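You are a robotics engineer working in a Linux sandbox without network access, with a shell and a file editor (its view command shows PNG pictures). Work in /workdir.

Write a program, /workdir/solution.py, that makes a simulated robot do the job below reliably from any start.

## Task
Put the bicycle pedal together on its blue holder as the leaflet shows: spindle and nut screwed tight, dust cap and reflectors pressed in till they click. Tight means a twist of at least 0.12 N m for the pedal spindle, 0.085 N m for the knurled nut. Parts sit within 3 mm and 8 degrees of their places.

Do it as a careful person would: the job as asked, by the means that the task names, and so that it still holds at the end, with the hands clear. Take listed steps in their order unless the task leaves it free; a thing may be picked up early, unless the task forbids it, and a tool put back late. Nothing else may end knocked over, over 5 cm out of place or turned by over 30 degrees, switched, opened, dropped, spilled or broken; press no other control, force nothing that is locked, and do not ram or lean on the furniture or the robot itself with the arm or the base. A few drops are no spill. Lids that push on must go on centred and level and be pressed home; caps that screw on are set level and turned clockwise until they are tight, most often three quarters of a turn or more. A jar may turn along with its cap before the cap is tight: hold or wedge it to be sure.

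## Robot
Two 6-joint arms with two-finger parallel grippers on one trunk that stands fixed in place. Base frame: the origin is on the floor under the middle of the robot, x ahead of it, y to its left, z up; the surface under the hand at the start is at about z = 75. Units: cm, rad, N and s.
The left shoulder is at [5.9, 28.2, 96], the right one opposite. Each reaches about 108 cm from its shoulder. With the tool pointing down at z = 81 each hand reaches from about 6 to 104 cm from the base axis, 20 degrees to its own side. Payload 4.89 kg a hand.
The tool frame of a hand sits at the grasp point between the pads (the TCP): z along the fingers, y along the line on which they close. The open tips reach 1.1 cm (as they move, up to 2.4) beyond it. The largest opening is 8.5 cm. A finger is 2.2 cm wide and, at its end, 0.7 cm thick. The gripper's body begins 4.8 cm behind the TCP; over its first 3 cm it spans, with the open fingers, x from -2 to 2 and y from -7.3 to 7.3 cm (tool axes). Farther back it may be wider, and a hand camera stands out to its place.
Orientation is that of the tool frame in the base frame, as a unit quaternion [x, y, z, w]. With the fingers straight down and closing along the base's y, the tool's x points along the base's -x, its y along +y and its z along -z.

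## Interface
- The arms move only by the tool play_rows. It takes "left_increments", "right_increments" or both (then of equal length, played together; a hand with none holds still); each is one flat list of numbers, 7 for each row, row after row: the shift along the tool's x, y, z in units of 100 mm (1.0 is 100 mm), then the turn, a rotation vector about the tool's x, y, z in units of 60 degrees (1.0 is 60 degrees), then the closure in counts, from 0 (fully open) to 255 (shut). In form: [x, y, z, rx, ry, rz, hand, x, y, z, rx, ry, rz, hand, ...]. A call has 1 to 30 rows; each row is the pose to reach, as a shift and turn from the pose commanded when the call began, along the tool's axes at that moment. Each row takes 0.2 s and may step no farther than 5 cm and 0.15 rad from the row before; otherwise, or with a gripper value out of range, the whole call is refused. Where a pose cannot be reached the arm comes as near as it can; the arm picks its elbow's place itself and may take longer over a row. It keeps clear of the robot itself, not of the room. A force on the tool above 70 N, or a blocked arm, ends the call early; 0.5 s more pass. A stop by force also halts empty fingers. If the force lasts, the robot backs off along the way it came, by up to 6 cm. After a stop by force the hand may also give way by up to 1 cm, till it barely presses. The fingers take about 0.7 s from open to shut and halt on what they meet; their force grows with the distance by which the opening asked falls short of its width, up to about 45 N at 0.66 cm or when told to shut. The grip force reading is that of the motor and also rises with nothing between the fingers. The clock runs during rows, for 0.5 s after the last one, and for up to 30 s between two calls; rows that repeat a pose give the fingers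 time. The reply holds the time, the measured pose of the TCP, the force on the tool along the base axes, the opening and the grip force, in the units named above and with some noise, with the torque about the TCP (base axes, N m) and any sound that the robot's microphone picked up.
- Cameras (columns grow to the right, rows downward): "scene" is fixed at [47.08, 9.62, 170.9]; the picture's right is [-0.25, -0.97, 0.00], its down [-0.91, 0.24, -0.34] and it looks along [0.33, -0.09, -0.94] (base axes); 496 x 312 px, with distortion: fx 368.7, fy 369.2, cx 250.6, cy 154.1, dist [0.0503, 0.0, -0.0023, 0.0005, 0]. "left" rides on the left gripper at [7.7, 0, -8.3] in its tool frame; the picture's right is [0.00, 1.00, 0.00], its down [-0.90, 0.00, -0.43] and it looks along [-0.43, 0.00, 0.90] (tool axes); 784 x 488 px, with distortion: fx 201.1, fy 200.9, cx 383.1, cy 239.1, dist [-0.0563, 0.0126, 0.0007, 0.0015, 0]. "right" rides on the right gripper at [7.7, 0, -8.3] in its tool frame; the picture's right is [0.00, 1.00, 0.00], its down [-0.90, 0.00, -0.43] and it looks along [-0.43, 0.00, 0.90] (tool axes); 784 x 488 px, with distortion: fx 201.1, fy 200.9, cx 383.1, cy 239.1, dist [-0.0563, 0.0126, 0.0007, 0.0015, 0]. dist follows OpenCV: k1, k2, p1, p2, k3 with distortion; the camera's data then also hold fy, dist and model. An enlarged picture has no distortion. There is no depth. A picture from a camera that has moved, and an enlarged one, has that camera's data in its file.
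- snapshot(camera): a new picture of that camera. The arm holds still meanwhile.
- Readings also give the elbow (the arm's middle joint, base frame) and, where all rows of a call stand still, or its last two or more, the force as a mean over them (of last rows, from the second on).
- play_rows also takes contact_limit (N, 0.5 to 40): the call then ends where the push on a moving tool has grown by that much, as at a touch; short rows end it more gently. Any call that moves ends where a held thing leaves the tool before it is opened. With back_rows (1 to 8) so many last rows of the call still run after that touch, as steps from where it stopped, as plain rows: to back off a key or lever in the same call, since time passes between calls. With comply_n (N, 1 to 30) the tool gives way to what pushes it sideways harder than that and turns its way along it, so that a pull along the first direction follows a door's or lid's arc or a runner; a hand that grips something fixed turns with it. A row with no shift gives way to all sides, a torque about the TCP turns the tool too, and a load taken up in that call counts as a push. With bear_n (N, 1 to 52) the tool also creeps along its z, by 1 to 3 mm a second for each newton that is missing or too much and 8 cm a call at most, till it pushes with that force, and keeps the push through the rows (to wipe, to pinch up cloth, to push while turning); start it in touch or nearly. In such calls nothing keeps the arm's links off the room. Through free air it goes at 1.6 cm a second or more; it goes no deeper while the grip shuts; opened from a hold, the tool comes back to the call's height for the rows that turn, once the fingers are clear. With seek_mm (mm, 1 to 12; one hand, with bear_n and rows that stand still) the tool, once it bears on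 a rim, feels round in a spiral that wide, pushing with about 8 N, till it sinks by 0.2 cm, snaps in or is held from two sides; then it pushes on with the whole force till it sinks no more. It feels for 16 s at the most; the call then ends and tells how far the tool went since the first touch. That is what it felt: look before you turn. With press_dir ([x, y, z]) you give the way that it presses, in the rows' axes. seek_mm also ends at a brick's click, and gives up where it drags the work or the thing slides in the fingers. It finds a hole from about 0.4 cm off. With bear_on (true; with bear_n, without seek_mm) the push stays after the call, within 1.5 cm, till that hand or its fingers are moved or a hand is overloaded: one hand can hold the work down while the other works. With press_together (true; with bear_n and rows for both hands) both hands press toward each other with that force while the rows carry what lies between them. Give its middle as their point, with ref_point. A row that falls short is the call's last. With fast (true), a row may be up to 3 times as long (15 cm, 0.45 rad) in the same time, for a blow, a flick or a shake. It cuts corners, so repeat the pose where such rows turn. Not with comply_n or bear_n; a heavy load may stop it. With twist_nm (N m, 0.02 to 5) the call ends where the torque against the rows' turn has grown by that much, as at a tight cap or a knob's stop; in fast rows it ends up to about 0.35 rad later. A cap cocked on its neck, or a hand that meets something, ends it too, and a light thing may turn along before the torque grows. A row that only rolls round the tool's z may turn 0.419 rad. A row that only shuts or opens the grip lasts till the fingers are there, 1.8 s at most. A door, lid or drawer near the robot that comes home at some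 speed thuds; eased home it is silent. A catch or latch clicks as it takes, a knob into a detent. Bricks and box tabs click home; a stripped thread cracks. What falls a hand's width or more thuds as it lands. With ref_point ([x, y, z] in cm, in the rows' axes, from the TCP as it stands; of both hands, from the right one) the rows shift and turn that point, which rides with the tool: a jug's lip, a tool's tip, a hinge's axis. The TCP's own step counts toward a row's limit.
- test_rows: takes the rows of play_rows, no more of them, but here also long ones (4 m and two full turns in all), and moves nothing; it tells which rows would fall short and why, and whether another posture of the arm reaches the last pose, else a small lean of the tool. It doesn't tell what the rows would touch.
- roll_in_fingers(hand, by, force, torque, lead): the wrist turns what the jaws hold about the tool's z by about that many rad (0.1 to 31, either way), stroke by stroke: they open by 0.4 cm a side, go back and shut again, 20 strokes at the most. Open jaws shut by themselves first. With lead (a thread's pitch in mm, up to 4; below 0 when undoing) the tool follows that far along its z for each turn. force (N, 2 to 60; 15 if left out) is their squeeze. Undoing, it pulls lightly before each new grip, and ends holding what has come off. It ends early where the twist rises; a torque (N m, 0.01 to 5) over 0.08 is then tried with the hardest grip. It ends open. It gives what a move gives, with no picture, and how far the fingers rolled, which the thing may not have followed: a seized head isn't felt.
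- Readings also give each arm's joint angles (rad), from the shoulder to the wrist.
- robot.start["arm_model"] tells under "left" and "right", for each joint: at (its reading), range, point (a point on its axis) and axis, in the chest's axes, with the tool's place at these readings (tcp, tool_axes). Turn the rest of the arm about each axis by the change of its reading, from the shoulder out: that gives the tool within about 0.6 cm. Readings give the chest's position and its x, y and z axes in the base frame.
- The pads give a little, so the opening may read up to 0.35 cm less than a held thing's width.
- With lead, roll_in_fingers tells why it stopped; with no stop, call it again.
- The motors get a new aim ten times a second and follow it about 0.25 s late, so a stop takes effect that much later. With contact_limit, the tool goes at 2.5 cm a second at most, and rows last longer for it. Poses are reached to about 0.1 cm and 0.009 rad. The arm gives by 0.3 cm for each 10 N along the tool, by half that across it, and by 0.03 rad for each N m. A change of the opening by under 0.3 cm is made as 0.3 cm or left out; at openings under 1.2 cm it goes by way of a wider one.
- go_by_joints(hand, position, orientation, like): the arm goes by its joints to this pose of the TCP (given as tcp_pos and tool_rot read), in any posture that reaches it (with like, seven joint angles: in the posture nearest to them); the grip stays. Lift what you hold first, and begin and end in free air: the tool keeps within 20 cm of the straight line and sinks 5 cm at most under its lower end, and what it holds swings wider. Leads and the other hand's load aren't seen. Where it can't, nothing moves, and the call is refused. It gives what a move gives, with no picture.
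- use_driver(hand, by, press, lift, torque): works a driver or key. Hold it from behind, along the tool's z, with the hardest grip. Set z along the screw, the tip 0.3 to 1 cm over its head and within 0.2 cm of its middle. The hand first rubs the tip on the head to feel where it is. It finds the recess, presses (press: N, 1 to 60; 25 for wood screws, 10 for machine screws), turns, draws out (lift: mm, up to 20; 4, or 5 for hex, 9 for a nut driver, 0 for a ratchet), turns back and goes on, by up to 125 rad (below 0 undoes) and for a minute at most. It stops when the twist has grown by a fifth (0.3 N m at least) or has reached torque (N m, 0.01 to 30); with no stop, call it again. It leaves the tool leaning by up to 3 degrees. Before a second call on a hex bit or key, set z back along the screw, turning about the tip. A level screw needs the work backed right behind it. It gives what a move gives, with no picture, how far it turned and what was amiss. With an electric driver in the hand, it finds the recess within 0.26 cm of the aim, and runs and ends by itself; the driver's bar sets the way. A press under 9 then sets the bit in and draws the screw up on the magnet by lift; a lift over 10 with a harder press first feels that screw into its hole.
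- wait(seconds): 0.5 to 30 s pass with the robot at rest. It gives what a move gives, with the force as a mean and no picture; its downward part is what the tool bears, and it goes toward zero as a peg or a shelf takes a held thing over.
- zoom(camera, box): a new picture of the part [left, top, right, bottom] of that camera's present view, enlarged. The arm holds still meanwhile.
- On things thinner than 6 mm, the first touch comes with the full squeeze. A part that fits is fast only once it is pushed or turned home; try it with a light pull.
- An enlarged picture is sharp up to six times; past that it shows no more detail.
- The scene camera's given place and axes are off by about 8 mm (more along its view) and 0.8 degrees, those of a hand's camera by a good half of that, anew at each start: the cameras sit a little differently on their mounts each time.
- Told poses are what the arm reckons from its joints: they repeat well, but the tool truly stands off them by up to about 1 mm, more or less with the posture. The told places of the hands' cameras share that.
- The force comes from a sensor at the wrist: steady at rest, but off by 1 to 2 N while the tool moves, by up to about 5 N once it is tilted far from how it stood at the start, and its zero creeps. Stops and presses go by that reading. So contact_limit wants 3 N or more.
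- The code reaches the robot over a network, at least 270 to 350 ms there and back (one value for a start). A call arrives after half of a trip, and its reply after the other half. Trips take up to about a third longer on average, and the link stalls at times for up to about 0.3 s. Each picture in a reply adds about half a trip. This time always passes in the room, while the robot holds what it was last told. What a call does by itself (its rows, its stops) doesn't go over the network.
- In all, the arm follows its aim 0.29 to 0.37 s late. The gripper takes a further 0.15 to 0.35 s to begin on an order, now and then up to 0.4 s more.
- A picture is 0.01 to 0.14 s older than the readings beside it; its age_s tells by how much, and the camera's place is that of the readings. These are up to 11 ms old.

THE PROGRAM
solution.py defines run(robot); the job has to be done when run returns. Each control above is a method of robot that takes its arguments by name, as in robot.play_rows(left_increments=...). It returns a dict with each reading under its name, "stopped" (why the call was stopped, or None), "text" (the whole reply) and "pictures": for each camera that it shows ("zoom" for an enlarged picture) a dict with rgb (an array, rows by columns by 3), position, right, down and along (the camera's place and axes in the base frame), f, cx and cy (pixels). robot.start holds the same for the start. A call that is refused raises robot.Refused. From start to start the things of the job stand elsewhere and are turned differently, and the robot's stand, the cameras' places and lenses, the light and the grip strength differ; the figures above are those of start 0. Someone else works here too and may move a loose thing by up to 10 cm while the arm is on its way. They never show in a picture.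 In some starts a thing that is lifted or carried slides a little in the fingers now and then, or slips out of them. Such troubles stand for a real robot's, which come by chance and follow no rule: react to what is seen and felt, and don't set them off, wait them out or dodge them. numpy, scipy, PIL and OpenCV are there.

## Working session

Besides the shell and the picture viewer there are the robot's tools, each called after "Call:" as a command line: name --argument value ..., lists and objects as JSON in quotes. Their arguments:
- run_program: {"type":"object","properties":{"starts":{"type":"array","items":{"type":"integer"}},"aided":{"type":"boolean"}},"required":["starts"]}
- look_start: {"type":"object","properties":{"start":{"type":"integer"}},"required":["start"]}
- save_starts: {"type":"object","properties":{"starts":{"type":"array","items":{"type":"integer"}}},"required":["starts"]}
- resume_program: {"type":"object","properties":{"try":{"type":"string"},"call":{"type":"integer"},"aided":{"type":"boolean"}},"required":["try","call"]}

Start 0 reads:
time_s: 0.0
left_tcp_pos: [57.95, 28.05, 106.87]
left_tool_rot: [0.0, 1.0, 0.0, -0.001]
left_force: [0.0, 0.0, 0.0]
left_moment: [0.0, 0.0, 0.0]
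left_grip_width: 8.53
left_grasp_force: 0.0
left_joint angles: [0.01, 0.084, 0.0, 1.672, 1.756, 1.571, 0.01]
left_elbow: [9.6, 41.3, 138.29]
right_tcp_pos: [62.14, -23.37, 102.69]
right_tool_rot: [0.0, 1.0, 0.0, 0.0]
right_force: [0.0, 0.0, 0.0]
right_moment: [0.0, 0.0, 0.0]
right_grip_width: 8.53
right_grasp_force: 0.1
right_joint angles: [0.091, 0.234, 0.0, 1.607, 1.84, 1.569, 0.091]
right_elbow: [15.7, -40.41, 137.29]
chest position: [-0.01, 0.0, 96.0]
chest axes: [[1.0, 0.0, 0.0], [0.0, 1.0, 0.0], [0.0, 0.0, 1.0]]
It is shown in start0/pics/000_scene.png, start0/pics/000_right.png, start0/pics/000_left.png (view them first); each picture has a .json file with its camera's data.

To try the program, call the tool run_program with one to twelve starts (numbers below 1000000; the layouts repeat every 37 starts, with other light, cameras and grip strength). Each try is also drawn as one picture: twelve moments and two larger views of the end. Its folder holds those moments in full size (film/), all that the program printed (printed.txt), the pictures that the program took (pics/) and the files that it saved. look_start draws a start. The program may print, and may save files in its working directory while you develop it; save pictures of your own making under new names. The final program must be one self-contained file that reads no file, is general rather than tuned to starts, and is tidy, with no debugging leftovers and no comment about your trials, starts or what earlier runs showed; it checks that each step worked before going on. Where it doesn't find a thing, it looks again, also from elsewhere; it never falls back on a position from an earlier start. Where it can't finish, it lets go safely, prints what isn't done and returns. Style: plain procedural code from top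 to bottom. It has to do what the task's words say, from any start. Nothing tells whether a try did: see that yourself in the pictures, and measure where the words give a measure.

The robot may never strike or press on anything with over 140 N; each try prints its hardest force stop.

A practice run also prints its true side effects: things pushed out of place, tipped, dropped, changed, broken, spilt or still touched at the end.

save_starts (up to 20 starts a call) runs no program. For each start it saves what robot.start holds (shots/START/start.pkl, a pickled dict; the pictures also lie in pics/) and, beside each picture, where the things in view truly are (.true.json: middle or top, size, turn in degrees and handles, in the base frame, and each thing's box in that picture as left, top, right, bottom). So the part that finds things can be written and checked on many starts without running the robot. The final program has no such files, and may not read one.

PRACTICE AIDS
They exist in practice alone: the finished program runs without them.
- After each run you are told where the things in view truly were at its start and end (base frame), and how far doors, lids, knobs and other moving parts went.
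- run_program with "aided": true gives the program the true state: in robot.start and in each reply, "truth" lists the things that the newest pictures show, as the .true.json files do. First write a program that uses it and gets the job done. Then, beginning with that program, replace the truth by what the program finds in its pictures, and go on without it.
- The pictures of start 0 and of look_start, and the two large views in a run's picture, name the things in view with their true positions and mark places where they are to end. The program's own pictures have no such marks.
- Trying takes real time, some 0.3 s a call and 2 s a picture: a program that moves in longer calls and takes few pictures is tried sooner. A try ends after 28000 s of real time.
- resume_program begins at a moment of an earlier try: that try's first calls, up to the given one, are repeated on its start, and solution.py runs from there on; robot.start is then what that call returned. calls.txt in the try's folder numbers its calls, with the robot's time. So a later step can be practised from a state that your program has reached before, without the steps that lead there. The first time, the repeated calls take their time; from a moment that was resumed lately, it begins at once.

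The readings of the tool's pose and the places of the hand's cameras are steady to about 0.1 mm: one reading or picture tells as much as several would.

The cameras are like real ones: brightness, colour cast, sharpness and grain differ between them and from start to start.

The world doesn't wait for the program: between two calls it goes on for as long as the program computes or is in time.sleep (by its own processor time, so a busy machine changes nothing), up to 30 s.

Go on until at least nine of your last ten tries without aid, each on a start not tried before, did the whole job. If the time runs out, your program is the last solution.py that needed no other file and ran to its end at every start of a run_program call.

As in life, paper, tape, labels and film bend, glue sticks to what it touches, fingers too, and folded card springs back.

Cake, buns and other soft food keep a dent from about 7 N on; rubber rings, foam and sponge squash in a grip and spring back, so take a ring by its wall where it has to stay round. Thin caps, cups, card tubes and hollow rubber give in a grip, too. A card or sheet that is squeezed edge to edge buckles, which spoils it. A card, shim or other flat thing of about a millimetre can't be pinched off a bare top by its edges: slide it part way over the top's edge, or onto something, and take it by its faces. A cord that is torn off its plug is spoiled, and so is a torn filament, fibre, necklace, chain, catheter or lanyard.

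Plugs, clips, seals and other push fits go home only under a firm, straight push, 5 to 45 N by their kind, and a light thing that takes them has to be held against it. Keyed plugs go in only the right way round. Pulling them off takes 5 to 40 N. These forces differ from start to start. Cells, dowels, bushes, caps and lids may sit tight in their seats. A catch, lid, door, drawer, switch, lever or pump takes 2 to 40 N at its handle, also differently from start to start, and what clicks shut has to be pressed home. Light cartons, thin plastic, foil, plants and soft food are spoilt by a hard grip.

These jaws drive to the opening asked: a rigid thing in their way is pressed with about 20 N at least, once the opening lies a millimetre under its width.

```bash
cd /workdir; ls -laR . | head -50; cat start0/pics/*.json; nproc; python3 -c "import sys,cv2,numpy,scipy; print(sys.version, cv2.__version__, numpy.__version__, scipy.__version__)"
```

```text
.:
total 16
drwxr-xr-x  4 agent agent 4096 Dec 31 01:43 .
drwxr-xr-x 22 root  root  4096 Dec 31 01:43 ..
drwxr-xr-x  2 agent agent 4096 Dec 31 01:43 pics
drwxr-xr-x  3 agent agent 4096 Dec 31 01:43 start0

./pics:
total 8
drwxr-xr-x 2 agent agent 4096 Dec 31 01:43 .
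drwxr-xr-x 4 agent agent 4096 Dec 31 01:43 ..

./start0:
total 12
drwxr-xr-x 3 agent agent 4096 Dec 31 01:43 .
drwxr-xr-x 4 agent agent 4096 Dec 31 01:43 ..
drwxr-xr-x 2 agent agent 4096 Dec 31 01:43 pics

./start0/pics:
total 1352
drwxr-xr-x 2 agent agent   4096 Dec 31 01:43 .
drwxr-xr-x 3 agent agent   4096 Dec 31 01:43 ..
-rw-r--r-- 1 agent agent    271 Jan  1  1970 000_left.json
-rw-r--r-- 1 agent agent 545094 Jan  1  1970 000_left.png
-rw-r--r-- 1 agent agent    272 Jan  1  1970 000_right.json
-rw-r--r-- 1 agent agent 587918 Jan  1  1970 000_right.png
-rw-r--r-- 1 agent agent    268 Jan  1  1970 000_scene.json
-rw-r--r-- 1 agent agent 221753 Jan  1  1970 000_scene.png
{"position": [50.24, 28.12, 115.27], "right": [0.001, 1.0, 0.0001], "down": [0.9029, -0.0009, 0.4299], "along": [0.4299, -0.0003, -0.9029], "f": 201.1, "cx": 383.1, "cy": 239.1, "fy": 200.9, "dist": [-0.0563, 0.0126, 0.0007, 0.0015, 0], "model": "radial", "age_s": 0.035}{"position": [54.43, -23.42, 111.06], "right": [0.0014, 1.0, 0.0011], "down": [0.9025, -0.0017, 0.4307], "along": [0.4307, 0.0004, -0.9025], "f": 201.1, "cx": 383.1, "cy": 239.1, "fy": 200.9, "dist": [-0.0563, 0.0126, 0.0007, 0.0015, 0], "model": "radial", "age_s": 0.053}{"position": [47.08, 9.62, 170.9], "right": [-0.2518, -0.9678, 0.0], "down": [-0.9109, 0.237, -0.3376], "along": [0.3268, -0.085, -0.9413], "f": 368.7, "cx": 250.6, "cy": 154.1, "fy": 369.2, "dist": [0.0503, 0.0, -0.0023, 0.0005, 0], "model": "radial", "age_s": 0.097}2
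3.13.15 (main, Aug  5 2026, 12:25:43) [GCC 15.3.0] 4.12.0 2.3.5 1.16.1
```

View /workdir/start0/pics/000_scene.png

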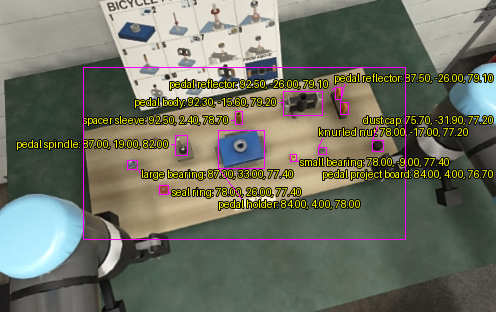

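View /workdir/start0/pics/000_right.png

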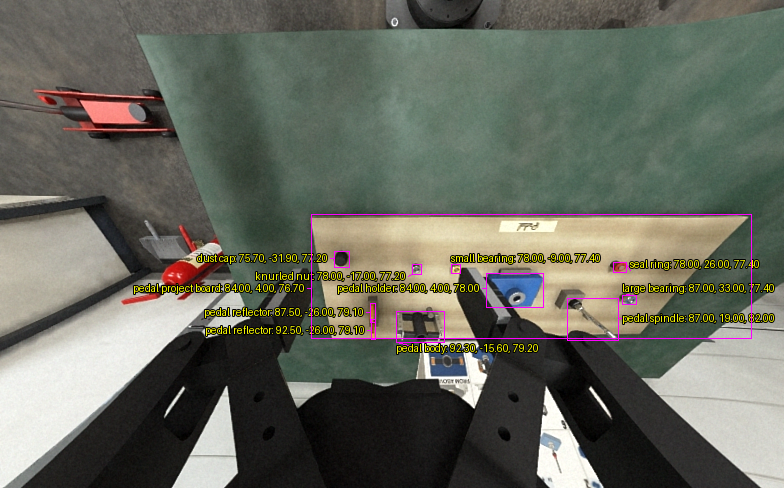

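View /workdir/start0/pics/000_left.png

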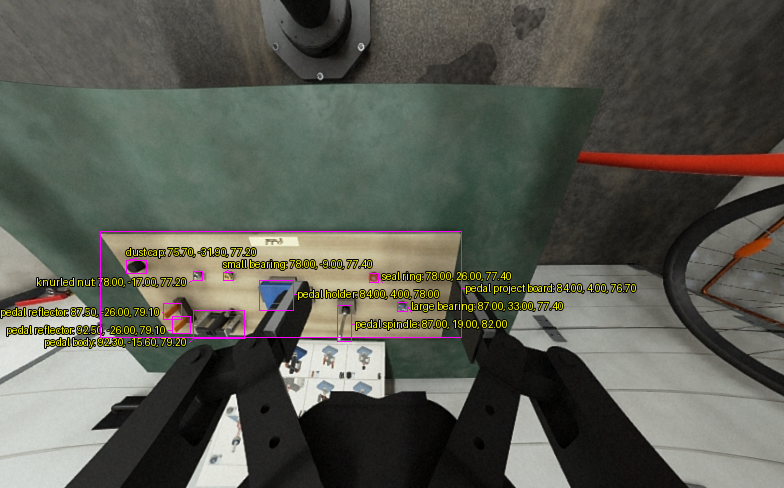

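Call:
save_starts --starts '[0,1,2,3,4,5,6,7,8,9,10,11,12,13,14,15,16,17,18,19]'

```text
shots/0: start.pkl, pics/000_scene.true.json, pics/000_right.true.json, pics/000_left.true.json
shots/1: start.pkl, pics/000_scene.true.json, pics/000_right.true.json, pics/000_left.true.json
shots/2: start.pkl, pics/000_scene.true.json, pics/000_right.true.json, pics/000_left.true.json
shots/3: start.pkl, pics/000_scene.true.json, pics/000_right.true.json, pics/000_left.true.json
shots/4: start.pkl, pics/000_scene.true.json, pics/000_right.true.json, pics/000_left.true.json
shots/5: start.pkl, pics/000_scene.true.json, pics/000_right.true.json, pics/000_left.true.json
shots/6: start.pkl, pics/000_scene.true.json, pics/000_right.true.json, pics/000_left.true.json
shots/7: start.pkl, pics/000_scene.true.json, pics/000_right.true.json, pics/000_left.true.json
shots/8: start.pkl, pics/000_scene.true.json, pics/000_right.true.json, pics/000_left.true.json
shots/9: start.pkl, pics/000_scene.true.json, pics/000_right.true.json, pics/000_left.true.json
shots/10: start.pkl, pics/000_scene.true.json, pics/000_right.true.json, pics/000_left.true.json
shots/11: start.pkl, pics/000_scene.true.json, pics/000_right.true.json, pics/000_left.true.json
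shots/12: start.pkl, pics/000_scene.true.json, pics/000_right.true.json, pics/000_left.true.json
shots/13: start.pkl, pics/000_scene.true.json, pics/000_right.true.json, pics/000_left.true.json
shots/14: start.pkl, pics/000_scene.true.json, pics/000_right.true.json, pics/000_left.true.json
shots/15: start.pkl, pics/000_scene.true.json, pics/000_right.true.json, pics/000_left.true.json
shots/16: start.pkl, pics/000_scene.true.json, pics/000_right.true.json, pics/000_left.true.json
shots/17: start.pkl, pics/000_scene.true.json, pics/000_right.true.json, pics/000_left.true.json
shots/18: start.pkl, pics/000_scene.true.json, pics/000_right.true.json, pics/000_left.true.json
shots/19: start.pkl, pics/000_scene.true.json, pics/000_right.true.json, pics/000_left.true.json
```

```bash
cd /workdir; cat > solution.py <<'E'
def run(robot):
    print(robot.start.keys())
    print(robot.start['text'])
    print(robot.start['arm_model'])
    print([m for m in dir(robot) if not m.startswith('_')])
    r=robot.zoom(camera='scene', box=[90,0,290,125])
    print(r['text']); print({k:(v if k!='rgb' else v.shape) for k,v in r['pictures']['zoom'].items()})
    robot.zoom(camera='scene', box=[95,0,195,62])
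    robot.zoom(camera='scene', box=[185,0,285,62])
    robot.zoom(camera='scene', box=[105,45,205,107])
    robot.zoom(camera='scene', box=[190,35,290,97])
    robot.zoom(camera='scene', box=[200,100,290,180])
    robot.zoom(camera='scene', box=[275,70,395,170])
    robot.zoom(camera='scene', box=[110,120,210,200])
E
```

```text
(no output)
```

Call:
run_program --starts '[0]' --aided true

```text
start 0: the program ran to its end; ended at 4 s after 8 calls; force stops 0; side effects: none; picture: runs/002_start0/film.png
truly, at the start (base frame, cm): seal ring middle [78.0, 26.0, 77.4], turned -90.0 degrees; large bearing middle [87.0, 33.0, 77.4], turned -90.0 degrees; spacer sleeve middle [92.5, 2.4, 78.7], turned -162.0 degrees; pedal body middle [92.3, -15.6, 79.2], turned 86.0 degrees; small bearing middle [78.0, -9.0, 77.4], turned -90.0 degrees; pedal spindle middle [87.0, 19.0, 82.0], turned -90.0 degrees; knurled nut middle [78.0, -17.0, 77.2], turned -90.0 degrees; dust cap middle [75.7, -31.9, 77.2], turned -161.0 degrees; pedal reflector middle [87.5, -26.0, 79.1], turned -90.0 degrees; pedal reflector middle [92.5, -26.0, 79.1], turned -90.0 degrees; pedal holder middle [84.0, 4.0, 78.0], turned -90.0 degrees; pedal project board middle [84.0, 4.0, 76.7], turned -90.0 degrees
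truly, at the end (base frame, cm): seal ring middle [78.0, 26.0, 77.4], turned -90.0 degrees; large bearing middle [87.0, 33.0, 77.4], turned -90.0 degrees; spacer sleeve middle [92.5, 2.4, 78.7], turned -162.0 degrees; pedal body middle [92.3, -15.6, 79.2], turned 86.0 degrees; small bearing middle [78.0, -9.0, 77.4], turned -90.0 degrees; pedal spindle middle [87.0, 19.0, 82.0], turned -90.0 degrees; knurled nut middle [78.0, -17.0, 77.2], turned -90.0 degrees; dust cap middle [75.7, -31.9, 77.2], turned -161.0 degrees; pedal reflector middle [87.5, -26.0, 79.1], turned -90.0 degrees; pedal reflector middle [92.5, -26.0, 79.1], turned -90.0 degrees; pedal holder middle [84.0, 4.0, 78.0], turned -90.0 degrees; pedal project board middle [84.0, 4.0, 76.7], turned -90.0 degrees
, 'truth', 'pictures', 'arm_model'])
time_s: 0.0
left_tcp_pos: [57.95, 28.05, 106.87]
left_tool_rot: [0.0, 1.0, 0.0, -0.001]
left_force: [0.0, 0.0, 0.0]
left_moment: [0.0, 0.0, 0.0]
left_grip_width: 8.53
left_grasp_force: 0.0
left_joint angles: [0.01, 0.084, 0.0, 1.672, 1.756, 1.571, 0.01]
left_elbow: [9.6, 41.3, 138.29]
right_tcp_pos: [62.14, -23.37, 102.69]
right_tool_rot: [0.0, 1.0, 0.0, 0.0]
right_force: [0.0, 0.0, 0.0]
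right_moment: [0.0, 0.0, 0.0]
right_grip_width: 8.53
right_grasp_force: 0.1
right_joint angles: [0.091, 0.234, 0.0, 1.607, 1.84, 1.569, 0.091]
right_elbow: [15.7, -40.41, 137.29]
chest position: [-0.01, 0.0, 96.0]
chest axes: [[1.0, 0.0, 0.0], [0.0, 1.0, 0.0], [0.0, 0.0, 1.0]]
{'left': {'at': [0.0103, 0.0843, 0.0, 1.67272, 1.75563, 1.57062, 0.01082], 'range': [[-2.96706, 2.96706], [-1.65806, 1.95477], [0.0, 0.0], [0.03491, 2.86234], [-1.15192, 4.76475], [-2.96706, 2.96706], [-3.05433, 3.05433]], 'point': [[6.0, 42.0, 0.0], [5.86, 28.2, 0.0], [5.86, 28.2, 0.0], [9.57, 41.26, 42.35], [48.09, 40.86, 35.09], [47.96, 28.16, 35.09], [57.95, 28.06, 25.08]], 'axis': [[0.0, 0.0, -1.0], [0.0104, 0.9999, 0.0], [0.0, 0.0, 0.0], [0.0104, 0.9999, 0.0], [-0.0104, -0.9999, 0.0], [0.9999, -0.0104, -0.0014], [0.0014, 0.0001, 1.0]], 'slides': [False, False, False, False, False, False, False], 'tcp': [57.93, 28.06, 10.87], 'tool_axes': [[-1.0, -0.0005, 0.0014], [-0.0005, 1.0, -0.0001], [-0.0014, -0.0001, -1.0]]}, 'right': {'at': [0.09146, 0.23353, 0.0, 1.6071, 1.84028, 1.56992, 0.09111], 'range': [[-2.96706, 2.96706], [-1.65806, 1.95477], [0.0, 0.0], [0.03491, 2.86234], [-1.15192, 4.76475], [-2.96706, 2.96706], [-3.05433, 3.05433]], 'point': [[6.0, -42.0, 0.0], [4.74, -28.26, 0.0], [4.74, -28.26, 0.0], [15.73, -40.4, 41.35], [53.36, -36.95, 30.89], [52.2, -24.31, 30.89], [62.15, -23.38, 20.89]], 'axis': [[0.0, 0.0, 1.0], [-0.0914, 0.9958, 0.0], [0.0, 0.0, 0.0], [-0.0914, 0.9958, 0.0], [0.0914, -0.9958, 0.0], [-0.9958, -0.0914, 0.0004], [-0.0005, 0.0009, -1.0]], 'slides': [False, False, False, False, False, False, False], 'tcp': [62.14, -23.37, 6.69], 'tool_axes': [[-1.0, -0.0004, 0.0005], [-0.0004, 1.0, 0.0009], [-0.0005, 0.0009, -1.0]]}}
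['Refused', 'start']
2.50 times; it has an f, cx and cy of its own
{'position': array([ 47.08,   9.62, 170.9 ]), 'right': array([-0.2518, -0.9678,  0.    ]), 'down': array([-0.9109,  0.237 , -0.3376]), 'along': array([ 0.3268, -0.085 , -0.9413]), 'f': 921.4, 'cx': 397.7, 'cy': 381.5, 'age_s': 0.097, 'rgb': (312, 496, 3)}
```

```bash
cd /workdir; ls -R runs | head -60; cat runs/002_start0/printed.txt | head -5; cat runs/002_start0/calls.txt; cat shots/0/pics/000_scene.true.json; ls -R shots/0
```

```text
runs:
002_start0

runs/002_start0:
calls.txt
film
film.png
pics
printed.txt
solution.py

runs/002_start0/film:
00_0s.png
01_0s.png
02_0s.png
03_0s.png
04_0s.png
05_0s.png
06_4s.png
07_4s.png
08_4s.png
09_4s.png
10_4s.png
11_4s.png

runs/002_start0/pics:
000_left.json
000_left.png
000_right.json
000_right.png
000_scene.json
000_scene.png
001_zoom.json
001_zoom.png
002_zoom.json
002_zoom.png
003_zoom.json
003_zoom.png
004_zoom.json
004_zoom.png
005_zoom.json
005_zoom.png
006_zoom.json
006_zoom.png
007_zoom.json
007_zoom.png
008_zoom.json
008_zoom.png
dict_keys(['stopped', 'text', 'time_s', 'left_tcp_pos', 'left_tool_rot', 'left_force', 'left_moment', 'left_grip_width', 'left_grasp_force', 'left_joint angles', 'left_elbow', 'right_tcp_pos', 'right_tool_rot', 'right_force', 'right_moment', 'right_grip_width', 'right_grasp_force', 'right_joint angles', 'right_elbow', 'chest position', 'chest axes', 'truth', 'pictures', 'arm_model'])
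time_s: 0.0
left_tcp_pos: [57.95, 28.05, 106.87]
left_tool_rot: [0.0, 1.0, 0.0, -0.001]
left_force: [0.0, 0.0, 0.0]
1 0.2 s zoom
2 0.7 s zoom
3 1.2 s zoom
4 1.7 s zoom
5 2.3 s zoom
6 2.8 s zoom
7 3.3 s zoom
8 3.8 s zoom
{"time_s": 0.0, "things": [{"name": "seal ring", "centre": [78.0, 26.0, 77.4], "size": [2.3, 2.2, 0.4], "yaw": -90.0, "tilt": 0, "foot_top_z": [77.2, 77.6], "box": [159, 185, 168, 194]}, {"name": "large bearing", "centre": [87.0, 33.0, 77.4], "size": [2.2, 2.1, 0.8], "yaw": -90.0, "tilt": 0, "foot_top_z": [77.0, 77.8], "box": [127, 160, 137, 169]}, {"name": "spacer sleeve", "centre": [92.5, 2.4, 78.7], "size": [1.4, 1.3, 5.0], "yaw": -162.0, "tilt": 0, "foot_top_z": [76.2, 81.2], "box": [235, 111, 242, 124]}, {"name": "pedal body", "centre": [92.3, -15.6, 79.2], "size": [9.9, 2.8, 6.1], "yaw": 86.0, "tilt": 0, "foot_top_z": [76.2, 82.3], "box": [283, 91, 322, 115]}, {"name": "small bearing", "centre": [78.0, -9.0, 77.4], "size": [1.8, 1.7, 0.8], "yaw": -90.0, "tilt": 0, "foot_top_z": [77.0, 77.8], "box": [290, 154, 296, 161]}, {"name": "pedal spindle", "centre": [87.0, 19.0, 82.0], "size": [2.3, 2.0, 10.5], "yaw": -90.0, "tilt": 0, "foot_top_z": [76.8, 87.3], "box": [175, 135, 187, 155]}, {"name": "knurled nut", "centre": [78.0, -17.0, 77.2], "size": [1.7, 1.7, 0.9], "yaw": -90.0, "tilt": 0, "foot_top_z": [76.8, 77.7], "box": [318, 147, 326, 154]}, {"name": "dust cap", "centre": [75.7, -31.9, 77.2], "size": [2.6, 2.6, 2.0], "yaw": -161.0, "tilt": 0, "foot_top_z": [76.2, 78.1], "box": [372, 140, 383, 151]}, {"name": "pedal reflector", "centre": [87.5, -26.0, 79.1], "size": [0.6, 1.6, 5.0], "yaw": -90.0, "tilt": 0, "foot_top_z": [76.6, 81.6], "box": [340, 102, 348, 114]}, {"name": "pedal reflector", "centre": [92.5, -26.0, 79.1], "size": [0.6, 1.6, 5.0], "yaw":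 -90.0, "tilt": 0, "foot_top_z": [76.6, 81.6], "box": [335, 87, 341, 99]}, {"name": "pedal holder", "centre": [84.0, 4.0, 78.0], "size": [11.0, 8.0, 3.6], "yaw": -90.0, "tilt": 0, "foot_top_z": [76.2, 79.8], "box": [218, 130, 264, 168]}, {"name": "pedal project board", "centre": [84.0, 4.0, 76.7], "size": [82.0, 33.0, 3.4], "yaw": -90.0, "tilt": 0, "foot_top_z": [75.0, 78.4], "box": [83, 67, 405, 239]}]}shots/0:
pics
start.pkl

shots/0/pics:
000_left.json
000_left.png
000_left.true.json
000_right.json
000_right.png
000_right.true.json
000_scene.json
000_scene.png
000_scene.true.json
```

```bash
cd /workdir; cat > mont.py <<'E'
import sys,cv2,numpy as np
def mont(files,out,cols=2,scale=1.0):
    ims=[cv2.imread(f) if isinstance(f,str) else f for f in files]
    ims=[cv2.resize(i,None,fx=scale,fy=scale,interpolation=cv2.INTER_CUBIC if scale>1 else cv2.INTER_AREA) for i in ims]
    h=max(i.shape[0] for i in ims);w=max(i.shape[1] for i in ims)
    rows=(len(ims)+cols-1)//cols
    M=np.zeros((rows*h,cols*w,3),np.uint8)
    for k,i in enumerate(ims):
        M[k//cols*h:k//cols*h+i.shape[0],k%cols*w:k%cols*w+i.shape[1]]=i
    cv2.imwrite(out,M)
if __name__=='__main__':
    mont(sys.argv[4:],sys.argv[1],int(sys.argv[2]),float(sys.argv[3]))
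E
python3 mont.py pics/m.png 2 1.6 runs/002_start0/pics/00[1-8]_zoom.png; python3 mont.py pics/m2.png 4 1 shots/{0,1,2,3,4,5,6,7,8,9,10,11,12,13,14,15,16,17,18,19}/pics/000_scene.png
```

```text
(no output)
```

View /workdir/pics/m.png

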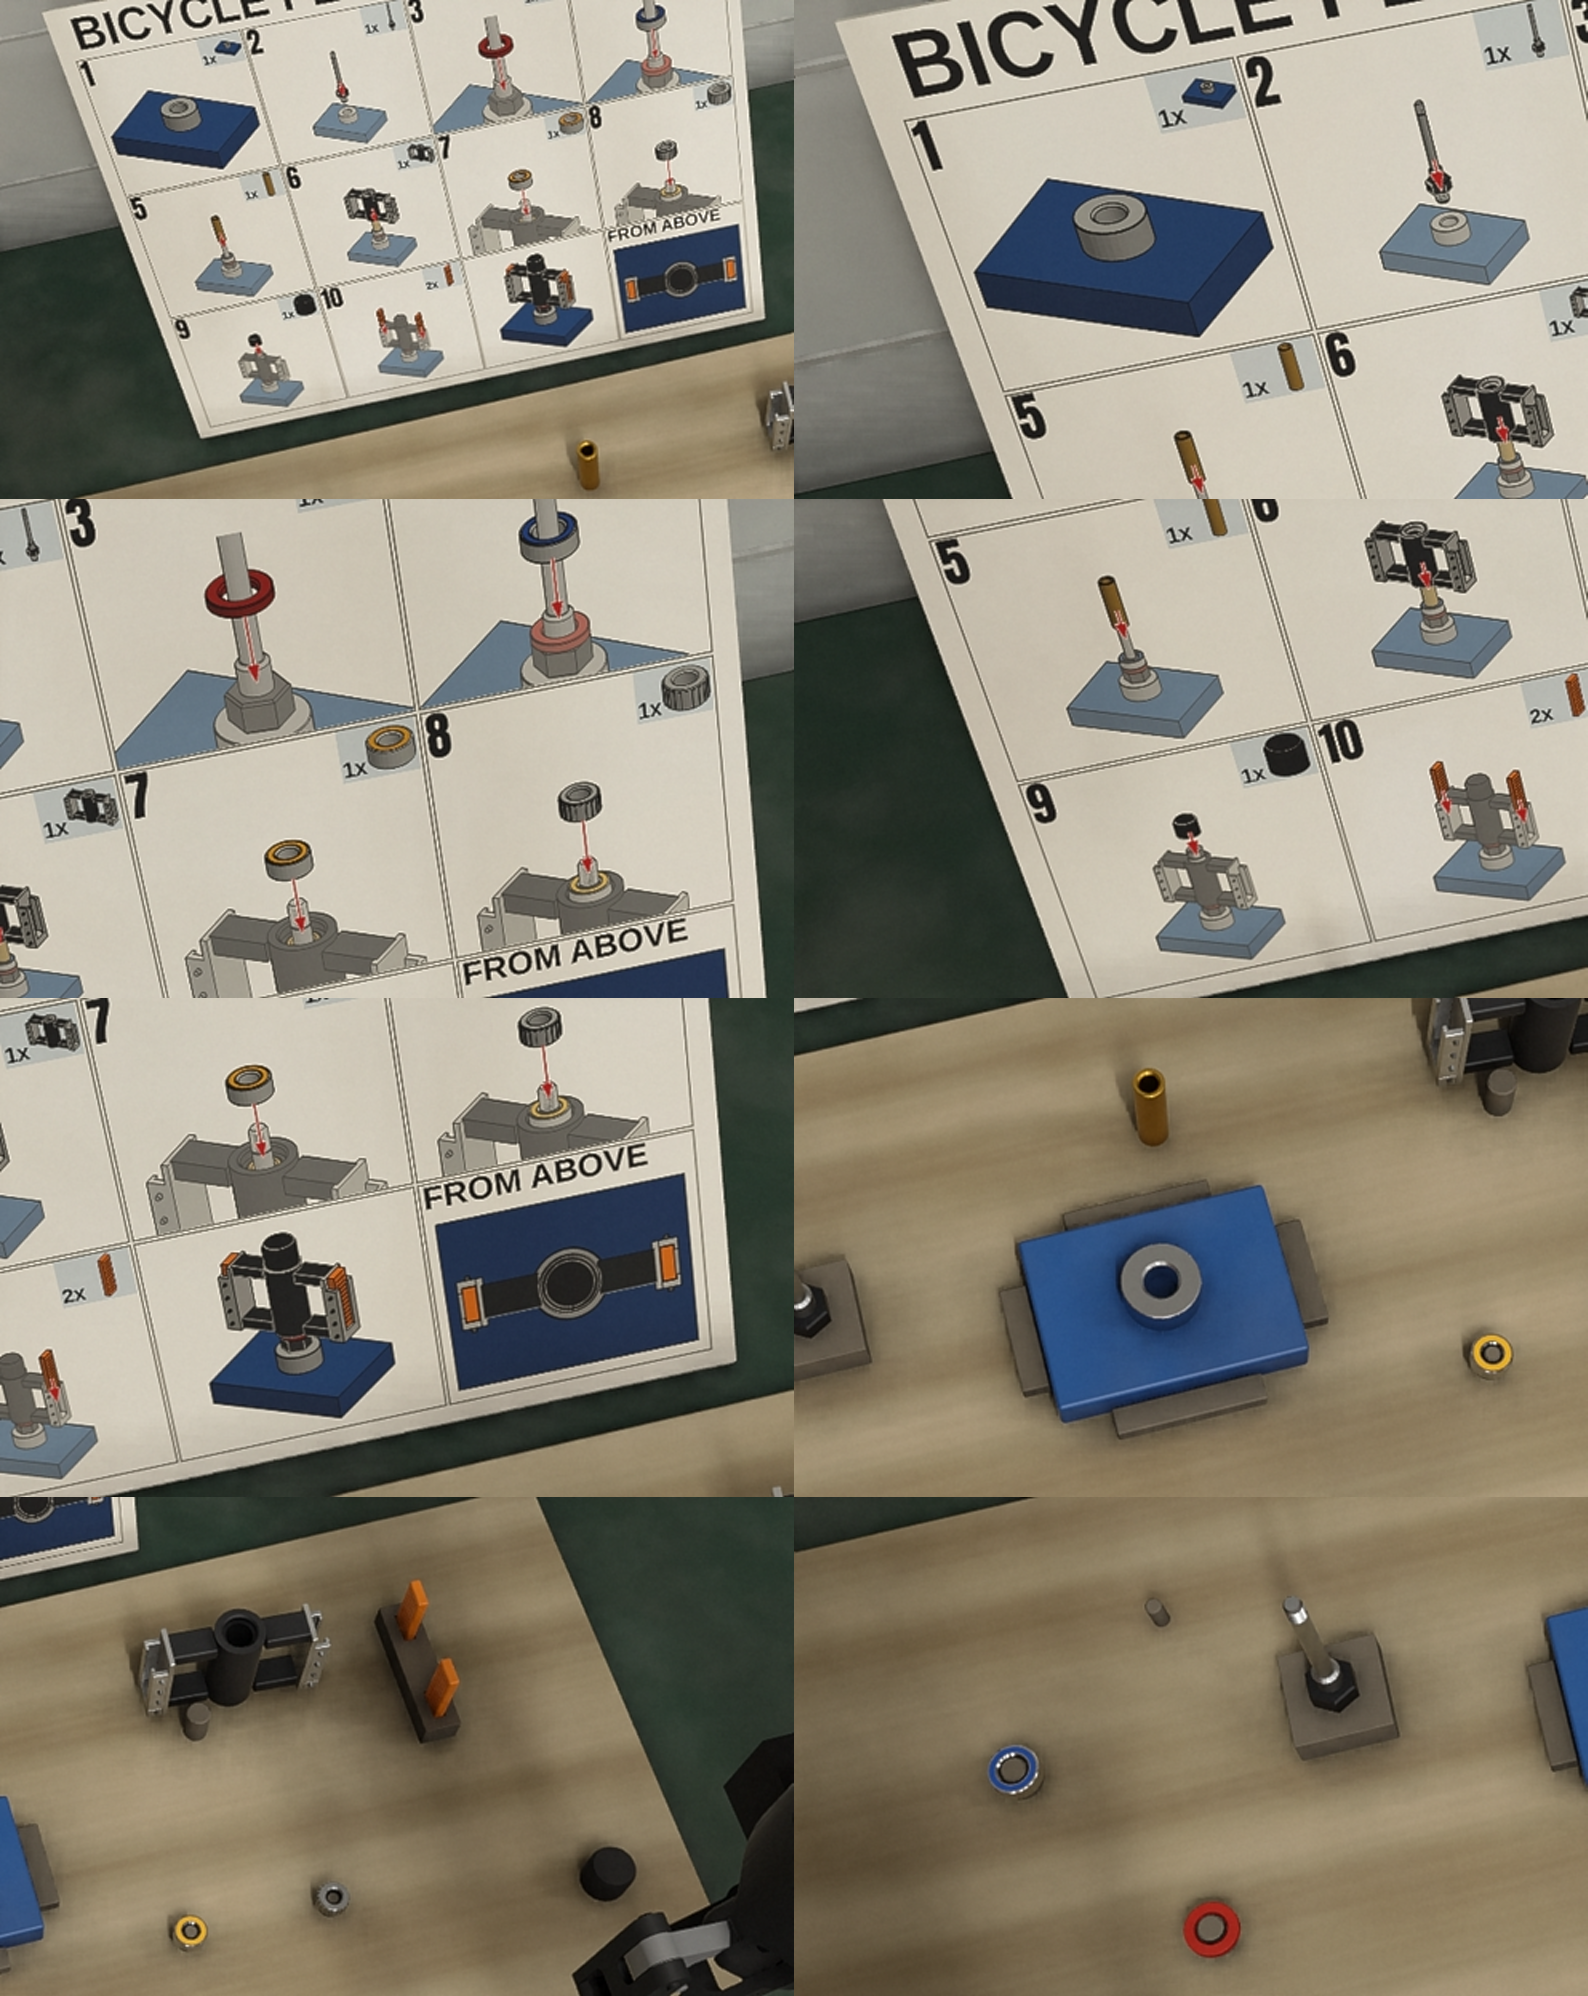

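View /workdir/pics/m2.png

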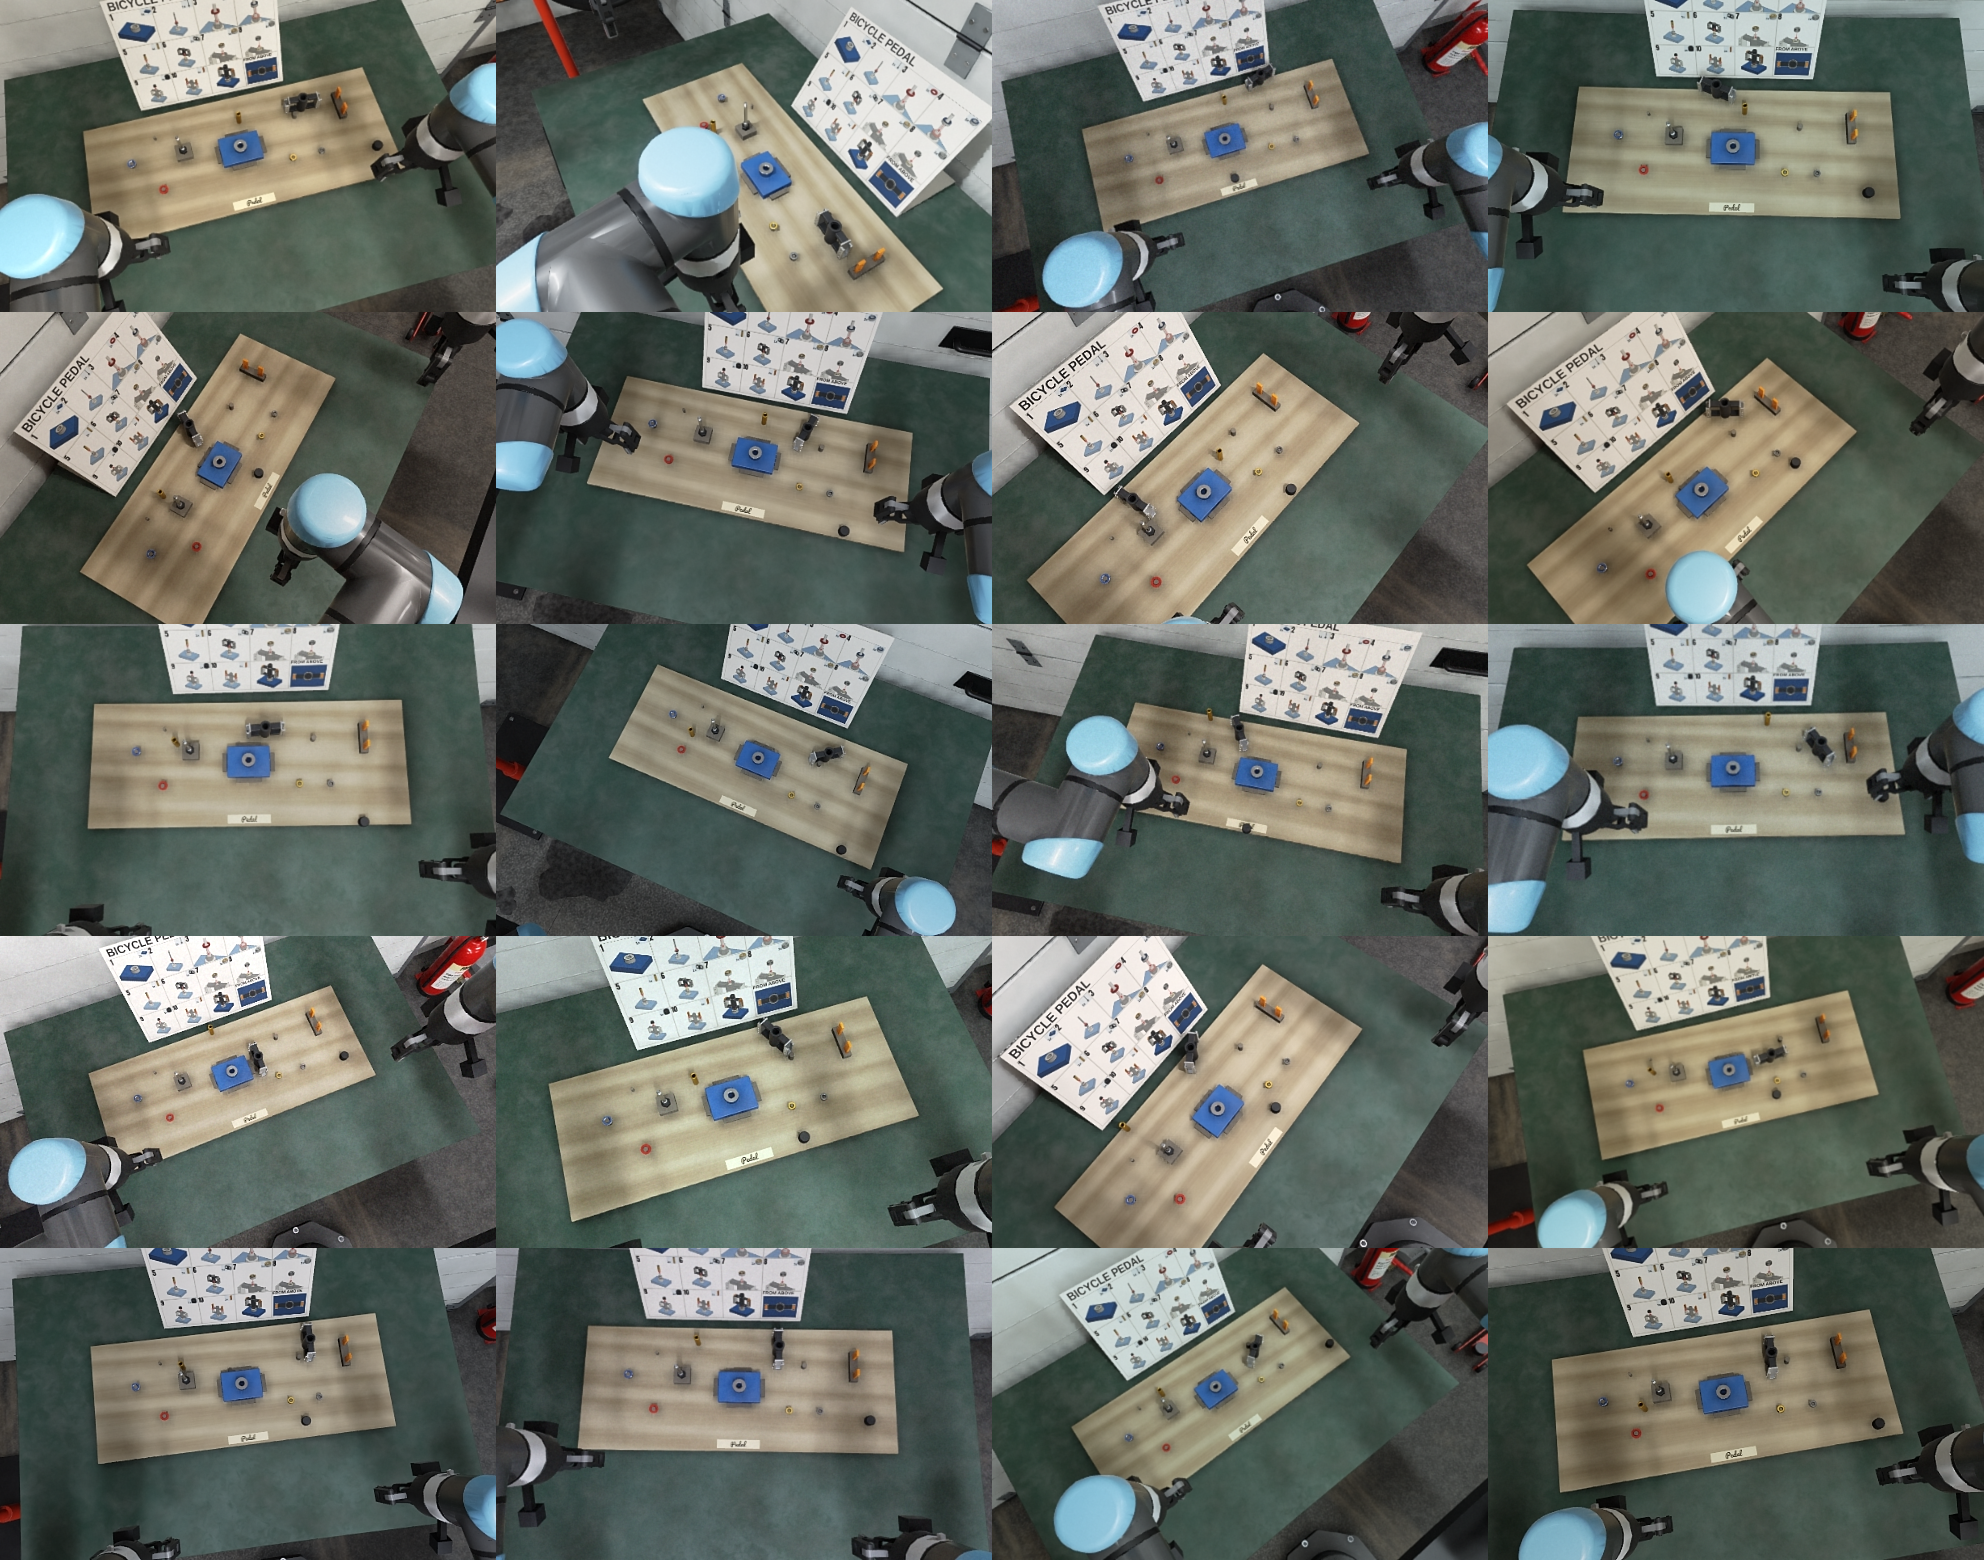

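```bash
cd /workdir; cat > tab.py <<'E'
import json,numpy as np,pickle,sys
for s in sys.argv[1:]:
    T={}
    for c in ['scene','left','right']:
        for t in json.load(open(f'shots/{s}/pics/000_{c}.true.json'))['things']:
            T[(t['name'],tuple(t['centre']))]=t
    T=list(T.values())
    h=[t for t in T if t['name']=='pedal holder'][0]
    a=np.radians(h['yaw']+90); R=np.array([[np.cos(a),np.sin(a)],[-np.sin(a),np.cos(a)]])
    st=pickle.load(open(f'shots/{s}/start.pkl','rb'))
    print(s,'holder',h['centre'],h['yaw'],'L',st['left_tcp_pos'],'R',st['right_tcp_pos'],st['chest position'], 'cam',st['pictures']['scene']['position'], st['pictures']['scene']['f'], st['pictures']['left']['f'])
    o=''
    for t in sorted(T,key=lambda t:t['name']):
        d=R@(np.array(t['centre'][:2])-h['centre'][:2])
        o+=f"{t['name'].replace('pedal ','')[:7]}({d[0]:.1f},{d[1]:.1f},{t['centre'][2]:.1f},{t['yaw']-h['yaw']:.0f}) "
    print('    ',o)
E
python3 tab.py $(seq 0 19)
```

```text
0 holder [84.0, 4.0, 78.0] -90.0 L [57.95, 28.05, 106.87] R [62.14, -23.37, 102.69] [-0.01, 0.0, 96.0] cam [ 47.08   9.62 170.9 ] 368.7 201.1
     dust ca(-8.3,-35.9,77.2,-71) knurled(-6.0,-21.0,77.2,0) large b(3.0,29.0,77.4,0) body(8.3,-19.6,79.2,176) holder(0.0,0.0,78.0,0) project(0.0,0.0,76.7,0) reflect(3.5,-30.0,79.1,0) reflect(8.5,-30.0,79.1,0) spindle(3.0,15.0,82.0,0) seal ri(-6.0,22.0,77.4,0) small b(-6.0,-13.0,77.4,0) spacer (8.5,-1.6,78.7,-72) Traceback (most recent call last):
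  File "/workdir/tab.py", line 8, in <module>
    h=[t for t in T if t['name']=='pedal holder'][0]
      ~~~~~~~~~~~~~~~~~~~~~~~~~~~~~~~~~~~~~~~~~~~^^^
IndexError: list index out of range
```

```bash
cd /workdir; sed -i "s/if t\['name'\]=='pedal holder'/if t['name'] in ('pedal holder','pedal project board')/" tab.py; python3 tab.py $(seq 0 19); cat shots/1/pics/000_scene.true.json
```

```text
0 holder [84.0, 4.0, 78.0] -90.0 L [57.95, 28.05, 106.87] R [62.14, -23.37, 102.69] [-0.01, 0.0, 96.0] cam [ 47.08   9.62 170.9 ] 368.7 201.1
     dust ca(-8.3,-35.9,77.2,-71) knurled(-6.0,-21.0,77.2,0) large b(3.0,29.0,77.4,0) body(8.3,-19.6,79.2,176) holder(0.0,0.0,78.0,0) project(0.0,0.0,76.7,0) reflect(3.5,-30.0,79.1,0) reflect(8.5,-30.0,79.1,0) spindle(3.0,15.0,82.0,0) seal ri(-6.0,22.0,77.4,0) small b(-6.0,-13.0,77.4,0) spacer (8.5,-1.6,78.7,-72) 
{"time_s": 0.0, "things": [{"name": "seal ring", "centre": [83.0, 31.0, 77.4], "size": [2.3, 2.2, 0.4], "yaw": -90.0, "tilt": 0, "foot_top_z": [77.2, 77.6], "box": [204, 122, 212, 128]}, {"name": "large bearing", "centre": [92.0, 38.0, 77.4], "size": [2.2, 2.1, 0.8], "yaw": -90.0, "tilt": 0, "foot_top_z": [77.0, 77.8], "box": [222, 94, 230, 102]}, {"name": "spacer sleeve", "centre": [84.3, 27.7, 78.7], "size": [1.4, 1.3, 5.0], "yaw": 144.0, "tilt": 0, "foot_top_z": [76.2, 81.2], "box": [214, 119, 221, 134]}, {"name": "pedal body", "centre": [92.6, -12.3, 79.2], "size": [9.9, 2.8, 6.1], "yaw": 86.0, "tilt": 0, "foot_top_z": [76.2, 82.3], "box": [318, 208, 357, 260]}, {"name": "small bearing", "centre": [83.0, -4.0, 77.4], "size": [1.8, 1.7, 0.8], "yaw": -90.0, "tilt": 0, "foot_top_z": [77.0, 77.8], "box": [273, 222, 281, 231]}, {"name": "pedal spindle", "centre": [92.0, 24.0, 82.0], "size": [2.3, 2.0, 10.5], "yaw": -90.0, "tilt": 0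, "foot_top_z": [76.8, 87.3], "box": [246, 102, 254, 131]}, {"name": "knurled nut", "centre": [83.0, -12.0, 77.2], "size": [1.7, 1.7, 0.9], "yaw": -90.0, "tilt": 0, "foot_top_z": [76.8, 77.7], "box": [293, 252, 302, 261]}, {"name": "dust cap", "centre": [74.1, -4.9, 77.2], "size": [2.6, 2.6, 2.0], "yaw": -22.0, "tilt": 0, "foot_top_z": [76.2, 78.1]}, {"name": "pedal reflector", "centre": [92.5, -21.0, 79.1], "size": [0.6, 1.6, 5.0], "yaw": -90.0, "tilt": 0, "foot_top_z": [76.6, 81.6], "box": [358, 259, 370, 273]}, {"name": "pedal reflector", "centre": [97.5, -21.0, 79.1], "size": [0.6, 1.6, 5.0], "yaw": -90.0, "tilt": 0, "foot_top_z": [76.6, 81.6], "box": [377, 248, 389, 261]}]}Traceback (most recent call last):
  File "/workdir/tab.py", line 8, in <module>
    h=[t for t in T if t['name'] in ('pedal holder','pedal project board')][0]
      ~~~~~~~~~~~~~~~~~~~~~~~~~~~~~~~~~~~~~~~~~~~~~~~~~~~~~~~~~~~~~~~~~~~~~^^^
IndexError: list index out of range
```

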